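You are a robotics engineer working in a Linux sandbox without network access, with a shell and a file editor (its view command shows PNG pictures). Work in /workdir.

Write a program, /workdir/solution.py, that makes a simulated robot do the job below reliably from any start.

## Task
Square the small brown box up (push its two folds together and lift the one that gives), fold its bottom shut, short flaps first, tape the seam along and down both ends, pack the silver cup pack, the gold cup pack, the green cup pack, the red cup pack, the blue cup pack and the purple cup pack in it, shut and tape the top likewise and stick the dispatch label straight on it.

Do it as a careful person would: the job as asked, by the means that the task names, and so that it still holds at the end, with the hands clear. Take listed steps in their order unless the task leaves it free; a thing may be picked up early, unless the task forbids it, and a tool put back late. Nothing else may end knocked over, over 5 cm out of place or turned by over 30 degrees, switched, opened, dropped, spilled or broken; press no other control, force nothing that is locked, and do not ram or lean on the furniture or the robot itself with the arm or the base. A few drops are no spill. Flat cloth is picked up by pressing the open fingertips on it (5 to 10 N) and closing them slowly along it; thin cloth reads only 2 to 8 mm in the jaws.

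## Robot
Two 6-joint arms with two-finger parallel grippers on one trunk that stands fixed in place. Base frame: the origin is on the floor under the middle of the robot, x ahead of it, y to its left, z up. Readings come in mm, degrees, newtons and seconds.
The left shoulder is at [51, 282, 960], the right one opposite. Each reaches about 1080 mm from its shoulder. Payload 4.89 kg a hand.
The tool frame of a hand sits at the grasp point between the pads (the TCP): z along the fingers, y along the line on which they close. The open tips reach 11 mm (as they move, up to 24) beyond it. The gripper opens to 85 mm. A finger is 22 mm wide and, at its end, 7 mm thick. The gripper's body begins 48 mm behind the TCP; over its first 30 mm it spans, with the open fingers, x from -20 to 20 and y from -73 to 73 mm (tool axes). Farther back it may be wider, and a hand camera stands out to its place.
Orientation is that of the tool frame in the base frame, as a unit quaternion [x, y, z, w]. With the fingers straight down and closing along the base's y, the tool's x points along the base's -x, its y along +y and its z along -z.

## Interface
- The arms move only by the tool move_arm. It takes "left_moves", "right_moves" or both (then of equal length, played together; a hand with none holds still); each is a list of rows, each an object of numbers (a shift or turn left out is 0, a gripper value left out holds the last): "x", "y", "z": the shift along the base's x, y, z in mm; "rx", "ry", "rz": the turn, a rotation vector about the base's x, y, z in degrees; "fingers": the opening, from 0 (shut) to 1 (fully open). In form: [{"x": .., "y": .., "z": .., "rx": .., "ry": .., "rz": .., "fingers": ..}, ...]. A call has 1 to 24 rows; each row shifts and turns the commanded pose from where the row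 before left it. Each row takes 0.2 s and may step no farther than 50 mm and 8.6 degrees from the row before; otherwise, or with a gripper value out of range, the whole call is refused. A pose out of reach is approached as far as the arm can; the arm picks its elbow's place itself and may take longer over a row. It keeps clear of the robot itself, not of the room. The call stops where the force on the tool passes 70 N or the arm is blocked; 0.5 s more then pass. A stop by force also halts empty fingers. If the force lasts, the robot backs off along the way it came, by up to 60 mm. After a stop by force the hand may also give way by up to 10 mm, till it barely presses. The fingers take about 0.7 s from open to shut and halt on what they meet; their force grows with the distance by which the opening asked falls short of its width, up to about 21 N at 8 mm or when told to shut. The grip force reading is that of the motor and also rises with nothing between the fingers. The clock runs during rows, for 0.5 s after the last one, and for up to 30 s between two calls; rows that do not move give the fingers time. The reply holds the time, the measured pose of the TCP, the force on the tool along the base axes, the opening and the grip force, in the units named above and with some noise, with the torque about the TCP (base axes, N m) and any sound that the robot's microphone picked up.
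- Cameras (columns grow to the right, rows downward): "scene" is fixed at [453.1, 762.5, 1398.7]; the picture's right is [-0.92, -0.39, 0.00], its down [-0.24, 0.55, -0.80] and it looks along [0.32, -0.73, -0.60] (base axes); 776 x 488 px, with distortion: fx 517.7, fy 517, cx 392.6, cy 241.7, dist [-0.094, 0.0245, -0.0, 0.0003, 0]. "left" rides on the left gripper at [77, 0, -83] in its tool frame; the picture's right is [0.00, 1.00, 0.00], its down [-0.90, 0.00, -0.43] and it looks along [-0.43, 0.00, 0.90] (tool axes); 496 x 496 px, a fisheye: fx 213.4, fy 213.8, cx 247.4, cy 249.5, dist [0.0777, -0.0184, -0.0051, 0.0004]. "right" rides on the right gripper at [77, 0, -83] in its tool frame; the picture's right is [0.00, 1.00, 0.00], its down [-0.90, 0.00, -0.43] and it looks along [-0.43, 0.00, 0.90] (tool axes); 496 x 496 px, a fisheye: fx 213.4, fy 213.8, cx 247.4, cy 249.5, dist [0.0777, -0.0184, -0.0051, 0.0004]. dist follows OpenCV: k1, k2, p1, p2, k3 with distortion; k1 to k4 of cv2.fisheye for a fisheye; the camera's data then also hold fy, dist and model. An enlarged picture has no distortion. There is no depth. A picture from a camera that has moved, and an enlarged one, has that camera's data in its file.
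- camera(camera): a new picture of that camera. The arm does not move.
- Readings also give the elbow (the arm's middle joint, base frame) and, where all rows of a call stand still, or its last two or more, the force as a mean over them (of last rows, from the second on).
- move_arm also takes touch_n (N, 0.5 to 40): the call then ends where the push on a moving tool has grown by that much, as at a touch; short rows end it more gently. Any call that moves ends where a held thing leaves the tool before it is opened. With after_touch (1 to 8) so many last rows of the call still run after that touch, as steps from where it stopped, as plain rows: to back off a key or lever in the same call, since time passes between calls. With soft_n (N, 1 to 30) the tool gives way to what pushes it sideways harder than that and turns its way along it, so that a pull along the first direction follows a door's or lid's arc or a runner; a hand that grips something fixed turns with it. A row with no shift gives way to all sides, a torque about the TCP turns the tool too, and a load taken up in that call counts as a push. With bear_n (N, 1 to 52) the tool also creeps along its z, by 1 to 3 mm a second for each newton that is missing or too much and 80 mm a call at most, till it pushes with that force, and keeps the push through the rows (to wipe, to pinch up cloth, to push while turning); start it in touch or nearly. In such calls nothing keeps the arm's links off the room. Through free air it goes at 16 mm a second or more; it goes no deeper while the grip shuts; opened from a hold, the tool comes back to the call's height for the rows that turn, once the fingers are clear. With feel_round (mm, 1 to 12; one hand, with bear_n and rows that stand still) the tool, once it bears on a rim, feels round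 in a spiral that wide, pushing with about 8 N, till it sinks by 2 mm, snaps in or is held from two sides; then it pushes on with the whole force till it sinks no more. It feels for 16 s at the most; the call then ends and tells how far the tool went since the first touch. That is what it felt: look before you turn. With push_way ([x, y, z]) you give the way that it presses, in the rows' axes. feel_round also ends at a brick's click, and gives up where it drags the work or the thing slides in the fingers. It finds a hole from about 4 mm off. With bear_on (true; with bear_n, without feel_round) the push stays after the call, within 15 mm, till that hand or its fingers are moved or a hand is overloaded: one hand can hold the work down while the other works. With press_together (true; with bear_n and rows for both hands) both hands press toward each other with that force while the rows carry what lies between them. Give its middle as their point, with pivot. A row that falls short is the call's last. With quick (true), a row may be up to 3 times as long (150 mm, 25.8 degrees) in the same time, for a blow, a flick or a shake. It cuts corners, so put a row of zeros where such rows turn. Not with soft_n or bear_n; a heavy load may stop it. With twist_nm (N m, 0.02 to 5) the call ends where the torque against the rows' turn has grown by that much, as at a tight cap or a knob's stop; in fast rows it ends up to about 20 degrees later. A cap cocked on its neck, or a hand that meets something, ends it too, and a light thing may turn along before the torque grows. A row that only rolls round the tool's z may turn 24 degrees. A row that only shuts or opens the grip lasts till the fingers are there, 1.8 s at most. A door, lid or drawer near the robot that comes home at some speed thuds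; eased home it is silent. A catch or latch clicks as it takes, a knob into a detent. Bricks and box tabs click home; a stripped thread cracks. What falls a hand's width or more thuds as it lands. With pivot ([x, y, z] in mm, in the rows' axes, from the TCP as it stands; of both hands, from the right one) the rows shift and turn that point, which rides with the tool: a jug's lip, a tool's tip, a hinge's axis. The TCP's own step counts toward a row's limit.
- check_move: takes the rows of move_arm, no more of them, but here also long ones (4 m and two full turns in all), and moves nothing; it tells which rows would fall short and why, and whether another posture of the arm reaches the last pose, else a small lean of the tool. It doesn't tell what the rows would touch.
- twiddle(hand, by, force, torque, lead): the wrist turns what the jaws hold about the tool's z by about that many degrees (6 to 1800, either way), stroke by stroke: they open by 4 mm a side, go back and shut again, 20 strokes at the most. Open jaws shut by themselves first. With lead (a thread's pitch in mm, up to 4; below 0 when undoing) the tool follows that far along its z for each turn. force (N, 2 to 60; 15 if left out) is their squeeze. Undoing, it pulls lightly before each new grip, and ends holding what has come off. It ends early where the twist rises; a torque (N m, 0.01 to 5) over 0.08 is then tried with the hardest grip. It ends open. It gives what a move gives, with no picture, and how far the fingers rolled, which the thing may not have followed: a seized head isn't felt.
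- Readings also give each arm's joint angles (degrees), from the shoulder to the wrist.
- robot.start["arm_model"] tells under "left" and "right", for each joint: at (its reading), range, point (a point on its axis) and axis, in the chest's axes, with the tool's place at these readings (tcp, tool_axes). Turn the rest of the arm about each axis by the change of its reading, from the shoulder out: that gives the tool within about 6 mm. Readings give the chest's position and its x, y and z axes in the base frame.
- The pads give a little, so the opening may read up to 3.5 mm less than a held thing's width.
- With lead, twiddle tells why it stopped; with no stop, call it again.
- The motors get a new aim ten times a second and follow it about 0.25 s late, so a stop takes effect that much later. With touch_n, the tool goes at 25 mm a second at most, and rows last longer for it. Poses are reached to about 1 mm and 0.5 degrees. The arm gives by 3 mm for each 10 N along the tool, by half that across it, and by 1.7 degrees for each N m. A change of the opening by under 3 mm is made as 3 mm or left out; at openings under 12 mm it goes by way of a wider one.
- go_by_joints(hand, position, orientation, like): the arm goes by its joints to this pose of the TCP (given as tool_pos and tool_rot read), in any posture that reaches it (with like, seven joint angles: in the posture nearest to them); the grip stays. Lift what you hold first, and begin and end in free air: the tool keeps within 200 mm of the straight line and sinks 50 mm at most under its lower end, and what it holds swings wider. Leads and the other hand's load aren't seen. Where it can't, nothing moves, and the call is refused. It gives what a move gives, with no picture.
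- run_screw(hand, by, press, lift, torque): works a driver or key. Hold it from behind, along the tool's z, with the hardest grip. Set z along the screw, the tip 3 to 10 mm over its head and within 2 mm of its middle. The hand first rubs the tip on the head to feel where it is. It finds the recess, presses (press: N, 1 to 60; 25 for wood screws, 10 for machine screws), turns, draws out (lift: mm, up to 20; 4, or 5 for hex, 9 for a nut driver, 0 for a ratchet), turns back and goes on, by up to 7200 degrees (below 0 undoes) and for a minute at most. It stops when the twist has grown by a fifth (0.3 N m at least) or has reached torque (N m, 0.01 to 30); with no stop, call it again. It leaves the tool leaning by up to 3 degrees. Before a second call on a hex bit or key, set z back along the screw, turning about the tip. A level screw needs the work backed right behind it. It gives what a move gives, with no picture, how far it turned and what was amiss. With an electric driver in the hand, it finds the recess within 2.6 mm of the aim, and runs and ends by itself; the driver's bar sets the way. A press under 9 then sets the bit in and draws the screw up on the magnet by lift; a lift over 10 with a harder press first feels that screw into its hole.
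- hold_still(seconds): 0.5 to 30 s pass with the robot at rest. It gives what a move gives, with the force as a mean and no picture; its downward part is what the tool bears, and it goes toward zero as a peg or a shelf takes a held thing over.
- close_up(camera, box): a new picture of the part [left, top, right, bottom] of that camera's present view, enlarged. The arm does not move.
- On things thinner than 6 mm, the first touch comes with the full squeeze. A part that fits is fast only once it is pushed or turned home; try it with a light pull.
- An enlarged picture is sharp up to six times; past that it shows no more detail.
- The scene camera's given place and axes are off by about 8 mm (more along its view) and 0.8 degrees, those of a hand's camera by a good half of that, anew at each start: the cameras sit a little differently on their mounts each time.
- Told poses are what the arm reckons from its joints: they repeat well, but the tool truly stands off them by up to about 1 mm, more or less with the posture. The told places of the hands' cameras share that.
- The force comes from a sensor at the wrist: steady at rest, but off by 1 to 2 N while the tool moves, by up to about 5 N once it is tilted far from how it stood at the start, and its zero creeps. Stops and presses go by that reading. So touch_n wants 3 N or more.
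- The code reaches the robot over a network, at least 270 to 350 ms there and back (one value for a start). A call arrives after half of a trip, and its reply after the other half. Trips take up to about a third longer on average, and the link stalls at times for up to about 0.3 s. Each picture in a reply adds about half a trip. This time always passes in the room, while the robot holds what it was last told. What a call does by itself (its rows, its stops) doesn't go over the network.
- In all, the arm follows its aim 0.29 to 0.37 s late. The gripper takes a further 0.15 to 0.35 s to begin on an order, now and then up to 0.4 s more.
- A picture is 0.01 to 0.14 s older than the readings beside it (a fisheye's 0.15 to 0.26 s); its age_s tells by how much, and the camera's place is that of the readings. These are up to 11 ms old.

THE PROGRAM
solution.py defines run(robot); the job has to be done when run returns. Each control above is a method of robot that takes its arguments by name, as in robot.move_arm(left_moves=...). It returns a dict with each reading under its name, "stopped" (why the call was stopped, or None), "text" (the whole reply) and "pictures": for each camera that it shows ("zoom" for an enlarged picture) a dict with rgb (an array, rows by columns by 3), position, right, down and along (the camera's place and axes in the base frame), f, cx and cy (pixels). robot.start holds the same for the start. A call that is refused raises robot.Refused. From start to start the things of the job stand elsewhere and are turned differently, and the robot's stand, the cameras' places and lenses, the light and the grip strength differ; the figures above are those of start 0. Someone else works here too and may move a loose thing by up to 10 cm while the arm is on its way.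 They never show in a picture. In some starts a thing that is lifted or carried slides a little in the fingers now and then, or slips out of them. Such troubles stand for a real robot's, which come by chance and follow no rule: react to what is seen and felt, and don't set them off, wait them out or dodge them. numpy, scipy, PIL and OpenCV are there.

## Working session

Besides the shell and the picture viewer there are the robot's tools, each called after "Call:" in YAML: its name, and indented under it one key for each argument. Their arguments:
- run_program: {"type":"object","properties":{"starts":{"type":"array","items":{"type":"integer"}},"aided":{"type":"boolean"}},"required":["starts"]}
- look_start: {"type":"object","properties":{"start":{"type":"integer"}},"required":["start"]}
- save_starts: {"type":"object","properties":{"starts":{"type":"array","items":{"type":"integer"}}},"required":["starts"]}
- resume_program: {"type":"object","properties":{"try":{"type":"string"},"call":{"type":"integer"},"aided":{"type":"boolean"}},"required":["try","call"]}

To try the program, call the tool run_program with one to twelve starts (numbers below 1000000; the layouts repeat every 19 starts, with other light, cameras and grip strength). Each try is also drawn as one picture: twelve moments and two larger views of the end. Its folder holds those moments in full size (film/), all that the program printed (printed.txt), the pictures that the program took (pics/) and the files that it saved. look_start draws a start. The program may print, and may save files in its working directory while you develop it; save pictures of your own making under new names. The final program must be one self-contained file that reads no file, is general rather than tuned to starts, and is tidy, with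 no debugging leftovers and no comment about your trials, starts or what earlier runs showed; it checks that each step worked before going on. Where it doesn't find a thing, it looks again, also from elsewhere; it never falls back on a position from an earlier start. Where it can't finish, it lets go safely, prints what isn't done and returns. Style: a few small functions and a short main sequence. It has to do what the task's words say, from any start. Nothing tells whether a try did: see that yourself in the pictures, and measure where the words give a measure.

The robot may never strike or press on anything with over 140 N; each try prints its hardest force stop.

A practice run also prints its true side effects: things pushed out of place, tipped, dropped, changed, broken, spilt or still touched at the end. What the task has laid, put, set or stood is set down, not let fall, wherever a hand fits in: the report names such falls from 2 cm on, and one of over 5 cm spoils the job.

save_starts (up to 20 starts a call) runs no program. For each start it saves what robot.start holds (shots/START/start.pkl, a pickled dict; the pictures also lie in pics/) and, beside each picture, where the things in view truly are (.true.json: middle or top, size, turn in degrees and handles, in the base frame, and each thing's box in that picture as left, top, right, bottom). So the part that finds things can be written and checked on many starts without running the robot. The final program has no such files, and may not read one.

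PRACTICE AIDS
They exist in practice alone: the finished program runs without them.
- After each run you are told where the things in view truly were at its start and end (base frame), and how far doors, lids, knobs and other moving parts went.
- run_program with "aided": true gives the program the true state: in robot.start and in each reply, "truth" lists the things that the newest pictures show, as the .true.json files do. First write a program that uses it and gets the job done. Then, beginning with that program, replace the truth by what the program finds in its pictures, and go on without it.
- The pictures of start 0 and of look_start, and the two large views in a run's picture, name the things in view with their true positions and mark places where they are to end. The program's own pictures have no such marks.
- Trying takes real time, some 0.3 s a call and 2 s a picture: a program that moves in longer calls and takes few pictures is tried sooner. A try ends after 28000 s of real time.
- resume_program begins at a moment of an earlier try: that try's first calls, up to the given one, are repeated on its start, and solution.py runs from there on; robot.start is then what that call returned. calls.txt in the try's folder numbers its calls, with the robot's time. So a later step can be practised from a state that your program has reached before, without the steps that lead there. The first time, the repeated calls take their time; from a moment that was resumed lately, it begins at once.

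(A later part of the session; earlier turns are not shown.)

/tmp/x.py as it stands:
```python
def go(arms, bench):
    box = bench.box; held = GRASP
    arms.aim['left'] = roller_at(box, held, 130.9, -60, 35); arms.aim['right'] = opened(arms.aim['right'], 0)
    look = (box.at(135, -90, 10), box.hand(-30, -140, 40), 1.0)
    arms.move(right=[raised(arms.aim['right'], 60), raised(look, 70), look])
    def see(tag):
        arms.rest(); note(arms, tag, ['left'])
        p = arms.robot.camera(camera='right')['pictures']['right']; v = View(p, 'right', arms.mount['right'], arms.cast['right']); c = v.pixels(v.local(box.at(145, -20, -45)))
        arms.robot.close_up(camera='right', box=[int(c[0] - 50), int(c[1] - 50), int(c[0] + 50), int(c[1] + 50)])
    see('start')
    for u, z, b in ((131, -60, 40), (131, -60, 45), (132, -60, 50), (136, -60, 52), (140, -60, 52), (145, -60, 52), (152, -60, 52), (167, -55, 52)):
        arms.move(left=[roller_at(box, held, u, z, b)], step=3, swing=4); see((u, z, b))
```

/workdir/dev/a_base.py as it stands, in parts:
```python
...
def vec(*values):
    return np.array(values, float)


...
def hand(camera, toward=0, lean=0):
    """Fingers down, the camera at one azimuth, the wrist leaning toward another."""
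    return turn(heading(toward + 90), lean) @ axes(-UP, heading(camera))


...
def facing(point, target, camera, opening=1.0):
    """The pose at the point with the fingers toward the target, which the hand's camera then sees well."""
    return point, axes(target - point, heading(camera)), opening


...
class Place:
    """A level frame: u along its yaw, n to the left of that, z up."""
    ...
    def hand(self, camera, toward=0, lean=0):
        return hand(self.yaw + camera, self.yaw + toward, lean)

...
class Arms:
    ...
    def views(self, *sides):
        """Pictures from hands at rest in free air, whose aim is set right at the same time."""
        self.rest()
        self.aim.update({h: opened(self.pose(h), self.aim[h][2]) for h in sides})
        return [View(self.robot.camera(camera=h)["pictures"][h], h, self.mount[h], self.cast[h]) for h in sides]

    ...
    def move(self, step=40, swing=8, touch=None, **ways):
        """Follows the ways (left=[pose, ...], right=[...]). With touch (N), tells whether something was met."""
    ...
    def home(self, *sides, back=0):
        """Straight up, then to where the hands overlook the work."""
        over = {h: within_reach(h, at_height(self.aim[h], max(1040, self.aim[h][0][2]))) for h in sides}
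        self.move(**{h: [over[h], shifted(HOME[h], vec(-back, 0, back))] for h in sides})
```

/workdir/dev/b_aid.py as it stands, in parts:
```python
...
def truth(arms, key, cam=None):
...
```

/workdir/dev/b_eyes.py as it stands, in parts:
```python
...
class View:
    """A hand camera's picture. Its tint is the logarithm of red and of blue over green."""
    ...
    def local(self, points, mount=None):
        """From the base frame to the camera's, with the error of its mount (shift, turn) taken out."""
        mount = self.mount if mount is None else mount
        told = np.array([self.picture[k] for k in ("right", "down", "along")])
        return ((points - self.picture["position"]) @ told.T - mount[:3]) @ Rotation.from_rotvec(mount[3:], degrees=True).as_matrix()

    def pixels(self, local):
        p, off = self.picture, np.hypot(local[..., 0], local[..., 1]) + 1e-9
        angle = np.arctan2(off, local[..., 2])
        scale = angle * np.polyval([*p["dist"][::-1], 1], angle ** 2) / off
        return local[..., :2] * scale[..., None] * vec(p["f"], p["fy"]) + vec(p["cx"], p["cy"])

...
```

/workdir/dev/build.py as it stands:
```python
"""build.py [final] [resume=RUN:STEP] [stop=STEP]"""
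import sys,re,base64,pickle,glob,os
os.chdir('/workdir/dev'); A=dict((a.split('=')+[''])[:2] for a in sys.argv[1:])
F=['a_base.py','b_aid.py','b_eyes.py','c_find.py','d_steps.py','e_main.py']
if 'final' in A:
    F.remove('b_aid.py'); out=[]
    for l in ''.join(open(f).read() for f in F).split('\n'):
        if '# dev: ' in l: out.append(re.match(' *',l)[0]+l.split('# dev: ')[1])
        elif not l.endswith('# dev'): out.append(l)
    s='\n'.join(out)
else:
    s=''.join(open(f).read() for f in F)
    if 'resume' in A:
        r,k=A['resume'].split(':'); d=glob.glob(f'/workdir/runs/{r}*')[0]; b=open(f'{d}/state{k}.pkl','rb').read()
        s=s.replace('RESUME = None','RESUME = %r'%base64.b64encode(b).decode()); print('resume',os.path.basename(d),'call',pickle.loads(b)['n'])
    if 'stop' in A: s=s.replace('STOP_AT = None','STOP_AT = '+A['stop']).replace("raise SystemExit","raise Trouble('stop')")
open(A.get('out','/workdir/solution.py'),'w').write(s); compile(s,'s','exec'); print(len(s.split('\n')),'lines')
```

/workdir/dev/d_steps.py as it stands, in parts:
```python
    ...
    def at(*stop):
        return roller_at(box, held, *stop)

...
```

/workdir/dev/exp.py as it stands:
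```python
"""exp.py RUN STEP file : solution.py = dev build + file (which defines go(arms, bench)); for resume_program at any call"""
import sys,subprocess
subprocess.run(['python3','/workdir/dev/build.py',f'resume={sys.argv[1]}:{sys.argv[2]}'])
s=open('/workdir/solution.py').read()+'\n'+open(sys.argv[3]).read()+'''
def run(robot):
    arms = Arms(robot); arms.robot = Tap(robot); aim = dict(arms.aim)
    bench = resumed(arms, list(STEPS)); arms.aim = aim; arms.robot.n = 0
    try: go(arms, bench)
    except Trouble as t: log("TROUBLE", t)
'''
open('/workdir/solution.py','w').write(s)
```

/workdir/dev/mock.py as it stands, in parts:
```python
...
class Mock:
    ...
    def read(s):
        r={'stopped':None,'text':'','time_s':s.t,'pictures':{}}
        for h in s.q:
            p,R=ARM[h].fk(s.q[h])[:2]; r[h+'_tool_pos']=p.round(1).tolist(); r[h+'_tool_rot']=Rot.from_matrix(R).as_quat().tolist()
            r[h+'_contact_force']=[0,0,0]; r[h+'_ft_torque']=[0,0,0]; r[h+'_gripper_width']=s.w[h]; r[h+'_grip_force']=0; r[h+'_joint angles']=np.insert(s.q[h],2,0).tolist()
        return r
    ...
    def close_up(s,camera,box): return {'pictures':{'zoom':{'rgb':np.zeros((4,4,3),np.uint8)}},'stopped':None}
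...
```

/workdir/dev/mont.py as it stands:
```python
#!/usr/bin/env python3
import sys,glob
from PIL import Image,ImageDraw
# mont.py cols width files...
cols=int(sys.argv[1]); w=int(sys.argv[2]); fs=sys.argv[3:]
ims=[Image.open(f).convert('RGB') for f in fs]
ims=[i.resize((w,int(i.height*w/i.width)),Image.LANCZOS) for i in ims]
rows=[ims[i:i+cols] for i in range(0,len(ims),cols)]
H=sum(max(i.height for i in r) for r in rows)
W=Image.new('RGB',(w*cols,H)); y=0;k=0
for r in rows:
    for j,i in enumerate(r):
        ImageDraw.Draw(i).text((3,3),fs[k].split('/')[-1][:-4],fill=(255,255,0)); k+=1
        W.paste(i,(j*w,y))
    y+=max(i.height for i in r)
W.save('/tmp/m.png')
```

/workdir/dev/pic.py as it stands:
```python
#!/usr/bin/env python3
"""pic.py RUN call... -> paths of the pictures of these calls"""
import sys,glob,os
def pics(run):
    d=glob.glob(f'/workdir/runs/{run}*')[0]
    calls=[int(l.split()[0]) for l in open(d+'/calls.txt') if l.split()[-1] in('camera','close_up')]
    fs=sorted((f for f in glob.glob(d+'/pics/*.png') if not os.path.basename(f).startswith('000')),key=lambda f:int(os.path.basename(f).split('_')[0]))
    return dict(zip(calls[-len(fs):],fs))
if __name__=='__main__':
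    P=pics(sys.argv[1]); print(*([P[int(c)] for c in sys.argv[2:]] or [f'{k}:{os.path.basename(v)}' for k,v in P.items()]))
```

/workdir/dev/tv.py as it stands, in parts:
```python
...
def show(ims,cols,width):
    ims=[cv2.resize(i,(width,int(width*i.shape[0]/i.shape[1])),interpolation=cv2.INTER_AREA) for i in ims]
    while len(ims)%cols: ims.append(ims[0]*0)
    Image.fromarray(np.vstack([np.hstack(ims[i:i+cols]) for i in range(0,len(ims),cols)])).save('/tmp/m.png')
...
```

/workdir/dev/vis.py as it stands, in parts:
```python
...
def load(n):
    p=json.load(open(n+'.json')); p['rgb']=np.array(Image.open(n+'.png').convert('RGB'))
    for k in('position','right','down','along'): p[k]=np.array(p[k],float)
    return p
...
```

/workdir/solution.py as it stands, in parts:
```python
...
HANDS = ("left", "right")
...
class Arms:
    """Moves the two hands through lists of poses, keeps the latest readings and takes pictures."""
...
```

```bash
cd /workdir/dev; cat ../runs/044_start24/log.txt | cut -c1-200; ./mont.py 5 380 ../runs/044_start24/pics/*zoom.png
```

```text
start #2 t=889 | l e[0.8 2.2 0.2] F[-0.6,-2.0,-5.9] w24.1
(131, -60, 40) #6 t=894 | l e[0.8 2.  0.7] F[-0.3,-1.5,-5.8] w24.1
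(131, -60, 45) #10 t=898 | l e[0.2 2.  0.9] F[0.3,-1.7,-5.7] w23.7
(132, -60, 50) #14 t=902 | l e[0.1 2.5 1.2] F[0.5,-1.2,-6.3] w22.8
(136, -60, 52) #18 t=906 | l e[0.2 1.7 1.5] F[-0.4,-1.6,-6.0] w22.8
(140, -60, 52) #22 t=910 | l e[0.3 2.  1.1] F[-0.5,-2.4,-5.5] w22.8
(145, -60, 52) #26 t=913 | l e[-0.2  1.7  1.2] F[-1.6,-2.4,-5.9] w22.8
(152, -60, 52) #30 t=917 | l e[0.  2.  0.9] F[-1.0,-2.4,-6.0] w22.8
(167, -55, 52) #34 t=922 | l e[-0.2  2.2  0.9] F[-1.0,-2.4,-5.9] w22.4
```

View /tmp/m.png

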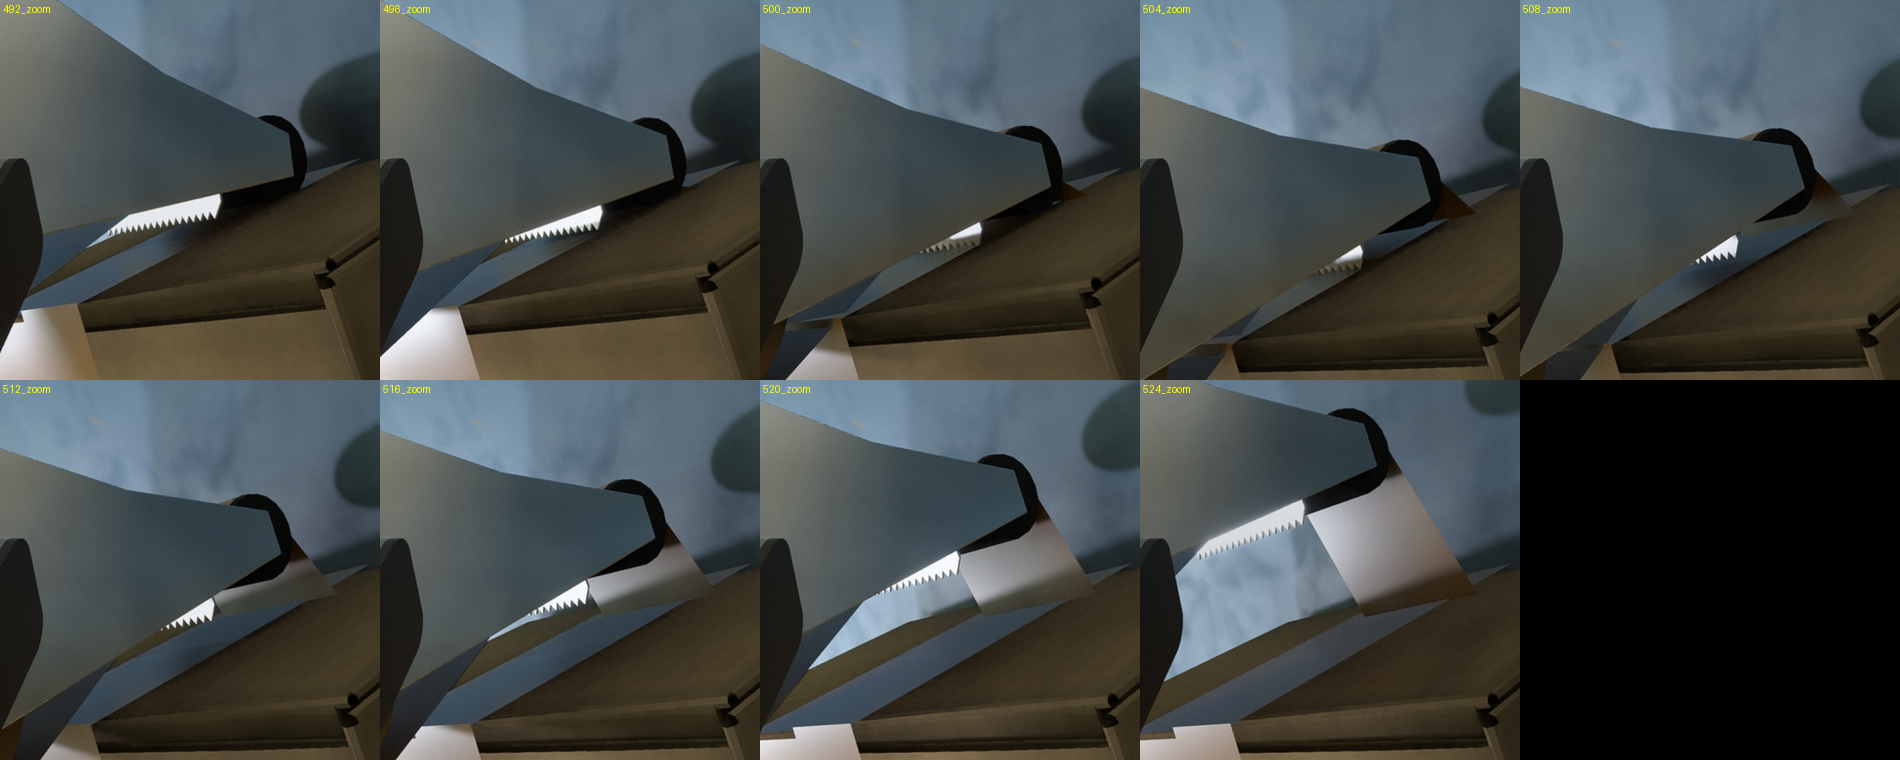

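```bash
cd /workdir/dev; cat > insp.py <<'EOF'
def inspect(arms, box):
    arms.move(left=[(box.at(185, 30, 120), box.hand(20, 180, 12), 1.0), (box.at(185, 30, 40), box.hand(20, 180, 12), 1.0)]); arms.views('left'); truth(arms, 'box'); arms.home('left')
    arms.move(right=[(box.at(-200, 0, 120), box.hand(180), 1.0), (box.at(-200, 0, 20), box.hand(180), 1.0)]); arms.views('right'); truth(arms, 'box'); arms.home('right')
    arms.move(left=[(box.at(0, 0, 120), box.hand(90), 1.0)]); arms.views('left'); arms.home('left')
EOF
cat insp.py > /tmp/x.py; cat >> /tmp/x.py <<'EOF'
def go(arms, bench):
    inspect(arms, bench.box)
    arms.move(left=[facing(vec(850, 230, 1000), vec(1050, 200, 900), 0)]); arms.views('left'); arms.robot.close_up(camera='left', box=[70, 20, 430, 380]); arms.home('left')
EOF
python3 exp.py 041_start26 8 /tmp/x.py
```

```text
resume 041_start26 call 454
1281 lines
```

Call:
resume_program:
  try: "041_start26"
  call: 503
  aided: true

```text
start 26: the program ran to its end; ended at 1067 s after 13 calls; force stops 0; side effects: none; picture: runs/045_start26/film.png
truly, at the start (base frame, mm): small brown box middle [765.0, 290.0, 742.0], turned -90.0 degrees; silver cup pack middle [660.0, -95.0, 774.0], turned -99.0 degrees; small brown box inside top [720.0, 290.0, 833.0], turned -90.0 degrees; gold cup pack middle [747.0, -85.0, 774.0], turned 149.0 degrees; green cup pack middle [865.0, -61.0, 774.0], turned -81.0 degrees; red cup pack middle [624.0, -207.0, 774.0], turned 36.0 degrees; blue cup pack middle [744.0, -206.0, 774.0], turned -19.0 degrees; purple cup pack middle [825.0, -215.0, 774.0], turned -81.0 degrees; dispatch label middle [940.0, -130.0, 815.0], turned -90.0 degrees; small brown box back bottom flap middle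 [669.0, 110.0, 752.0], turned to 0.0 degrees (shut 90.0, open 0.0); small brown box right bottom flap middle [673.0, 70.0, 745.0], turned to -0.0 degrees (shut 90.0, open 0.0); small brown box front bottom flap middle [669.0, 290.0, 742.0], turned to 0.0 degrees (shut 90.0, open 0.0); small brown box left bottom flap middle [673.0, 330.0, 749.0], turned to 0.0 degrees (shut 90.0, open 0.0); small brown box back wall middle [765.0, 110.0, 752.0], turned to 178.0 degrees (shut 90.0, open 0.0); small brown box right wall middle [765.0, 70.0, 745.0], turned to 2.0 degrees (shut 90.0, open 0.0); small brown box left wall middle [765.0, 330.0, 749.0], turned to 2.0 degrees (shut 90.0, open 0.0)
truly, at the end (base frame, mm): small brown box middle [649.0, 221.0, 792.0], turned 36.0 degrees; dispatch label middle [676.0, 174.0, 845.0], turned -54.0 degrees; small brown box right top flap middle [775.0, 197.0, 836.0], turned to 93.6 degrees (shut 90.0, open 0.0); small brown box right wall middle [812.0, 224.0, 792.0], turned to 88.7 degrees (shut 90.0, open 0.0); small brown box front top flap middle [676.0, 184.0, 843.0], turned to 90.2 degrees (shut 90.0, open 0.0); small brown box back top flap middle [733.0, 111.0, 843.0], turned to 90.2 degrees (shut 90.0, open 0.0); small brown box back wall middle [760.0, 74.0, 792.0], turned to 91.3 degrees (shut 90.0, open 0.0); small brown box left top flap middle [634.0, 98.0, 839.0], turned to 89.9 degrees (shut 90.0, open 0.0); carton leaflet middle [1084.0, 220.0, 873.0], turned -90.0 degrees; small brown box left wall middle [598.0, 70.0, 792.0], turned to 88.7 degrees (shut 90.0, open 0.0); red tape gun middle [786.0, 543.0, 769.0], turned -8.0 degrees
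truly, parts that move: small brown box back bottom flap turns from 90 (shut) to 0 (open) degrees: 0 at the start, 0 to 90.4 on the way, 90 at the end; small brown box right bottom flap turns from 90 (shut) to 0 (open) degrees: -0 at the start, -0.1 to 155.3 on the way, 89.8 at the end; small brown box front bottom flap turns from 90 (shut) to 0 (open) degrees: 0 at the start, -0.3 to 90.4 on the way, 90 at the end; small brown box left bottom flap turns from 90 (shut) to 0 (open) degrees: 0 at the start, -2.8 to 156.7 on the way, 89.8 at the end; small brown box back wall turns from 90 (shut) to 0 (open) degrees: 178 at the start, 45 to 178 on the way, 91.3 at the end; small brown box right wall turns from 90 (shut) to 0 (open) degrees: 2 at the start, 2 to 135 on the way, 88.7 at the end; small brown box left wall turns from 90 (shut) to 0 (open) degrees: 2 at the start, 2 to 135 on the way, 88.7 at the end; small brown box back top flap turns from 90 (shut) to 0 (open) degrees: 0 at the start, -0.4 to 90.3 on the way, 90.2 at the end
```

```bash
cd /workdir/dev; cat ../runs/045_start26/log.txt | cut -c1-200; cat > ends.py <<'EOF'
"""ends.py RUN x y z yaw : rectified end walls and top from the inspect() pictures"""
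from tv import *
import pickle,glob
run=sys.argv[1]; box=Place(*map(float,sys.argv[2:6])); st=pickle.load(open(glob.glob(f'/workdir/runs/{sys.argv[6]}*/state1.pkl')[0],'rb'))
fs=[f for f in pics(run).values() if 'zoom' not in f and 'scene' not in f]; k=int(sys.argv[7]) if len(sys.argv)>7 else 0; ims=[]
for f,kind in zip(fs[k:],'fnt'):
    side='left' if 'left' in f else 'right'; v=View(vis.load(f[:-4]),side,st['mount'][side],st['cast'][side])
    a,b=np.meshgrid(np.arange(-110,110,.4),np.arange(20,-110,-.4)) if kind!='t' else np.meshgrid(np.arange(-145,145,.53),np.arange(100,-100,-.615))
    L=np.dstack([0*a+133.6,a,b]) if kind=='f' else np.dstack([0*a-133.6,-a,b]) if kind=='n' else np.dstack([a,b,0*a+2])
    im=cv2.remap(np.asarray(v.picture['rgb']),v.pixels(v.local(box.origin+L@box.R.T)).astype(np.float32),None,cv2.INTER_CUBIC); im=np.clip(im*(150/np.percentile(im,80)),0,255).astype(np.uint8)
    if kind!='t':
        for z in range(0,-101,-10): y=int((20-z)/.4); cv2.line(im,(165,y),(185,y),(255,255,255),1); cv2.putText(im,str(z),(130,y+4),0,.4,(255,255,255))
        cv2.line(im,(275,0),(275,30),(255,255,255),1)
    ims.append(cv2.resize(im,(550,325)))
show(ims,3,550)
EOF
./py ends.py 045_start26 704.5 147.5 843 36 041_start26; cp /tmp/m.png /tmp/a.png; cp ../runs/045_start26/pics/*zoom.png /tmp/z.png; ./mont.py 1 1300 /tmp/a.png /tmp/z.png
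```

```text
     T#3 bbf=90 btf=90 bw=91 fbf=90 ftf=90 rtf=94 rw=89 | in [703.0, 146.0, 748.0] 36.0 | front [649.0, 221.0, 792.0] 36.0 90
     T#7 bbf=90 btf=90 bw=91 fbf=90 ftf=90 lbf=90 ltf=90 lw=89 | in [703.0, 146.0, 748.0] 36.0 | front [649.0, 221.0, 792.0] 36.0 90
TROUBLE a pose is out of reachcp: cannot stat '../runs/045_start26/pics/*zoom.png': No such file or directory
Traceback (most recent call last):
  File "/workdir/dev/./mont.py", line 6, in <module>
    ims=[Image.open(f).convert('RGB') for f in fs]
         ~~~~~~~~~~^^^
FileNotFoundError: [Errno 2] No such file or directory: '/tmp/z.png'
```

View /tmp/m.png

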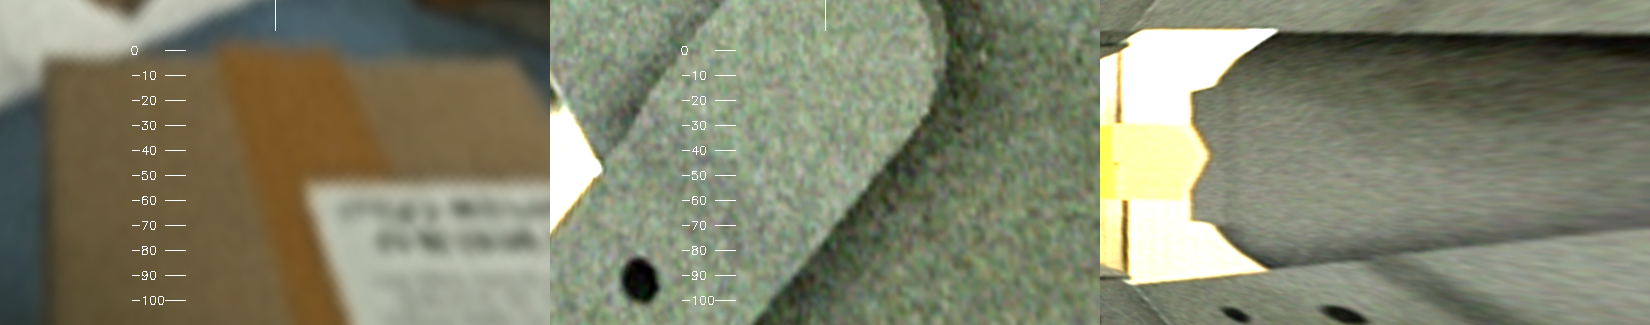

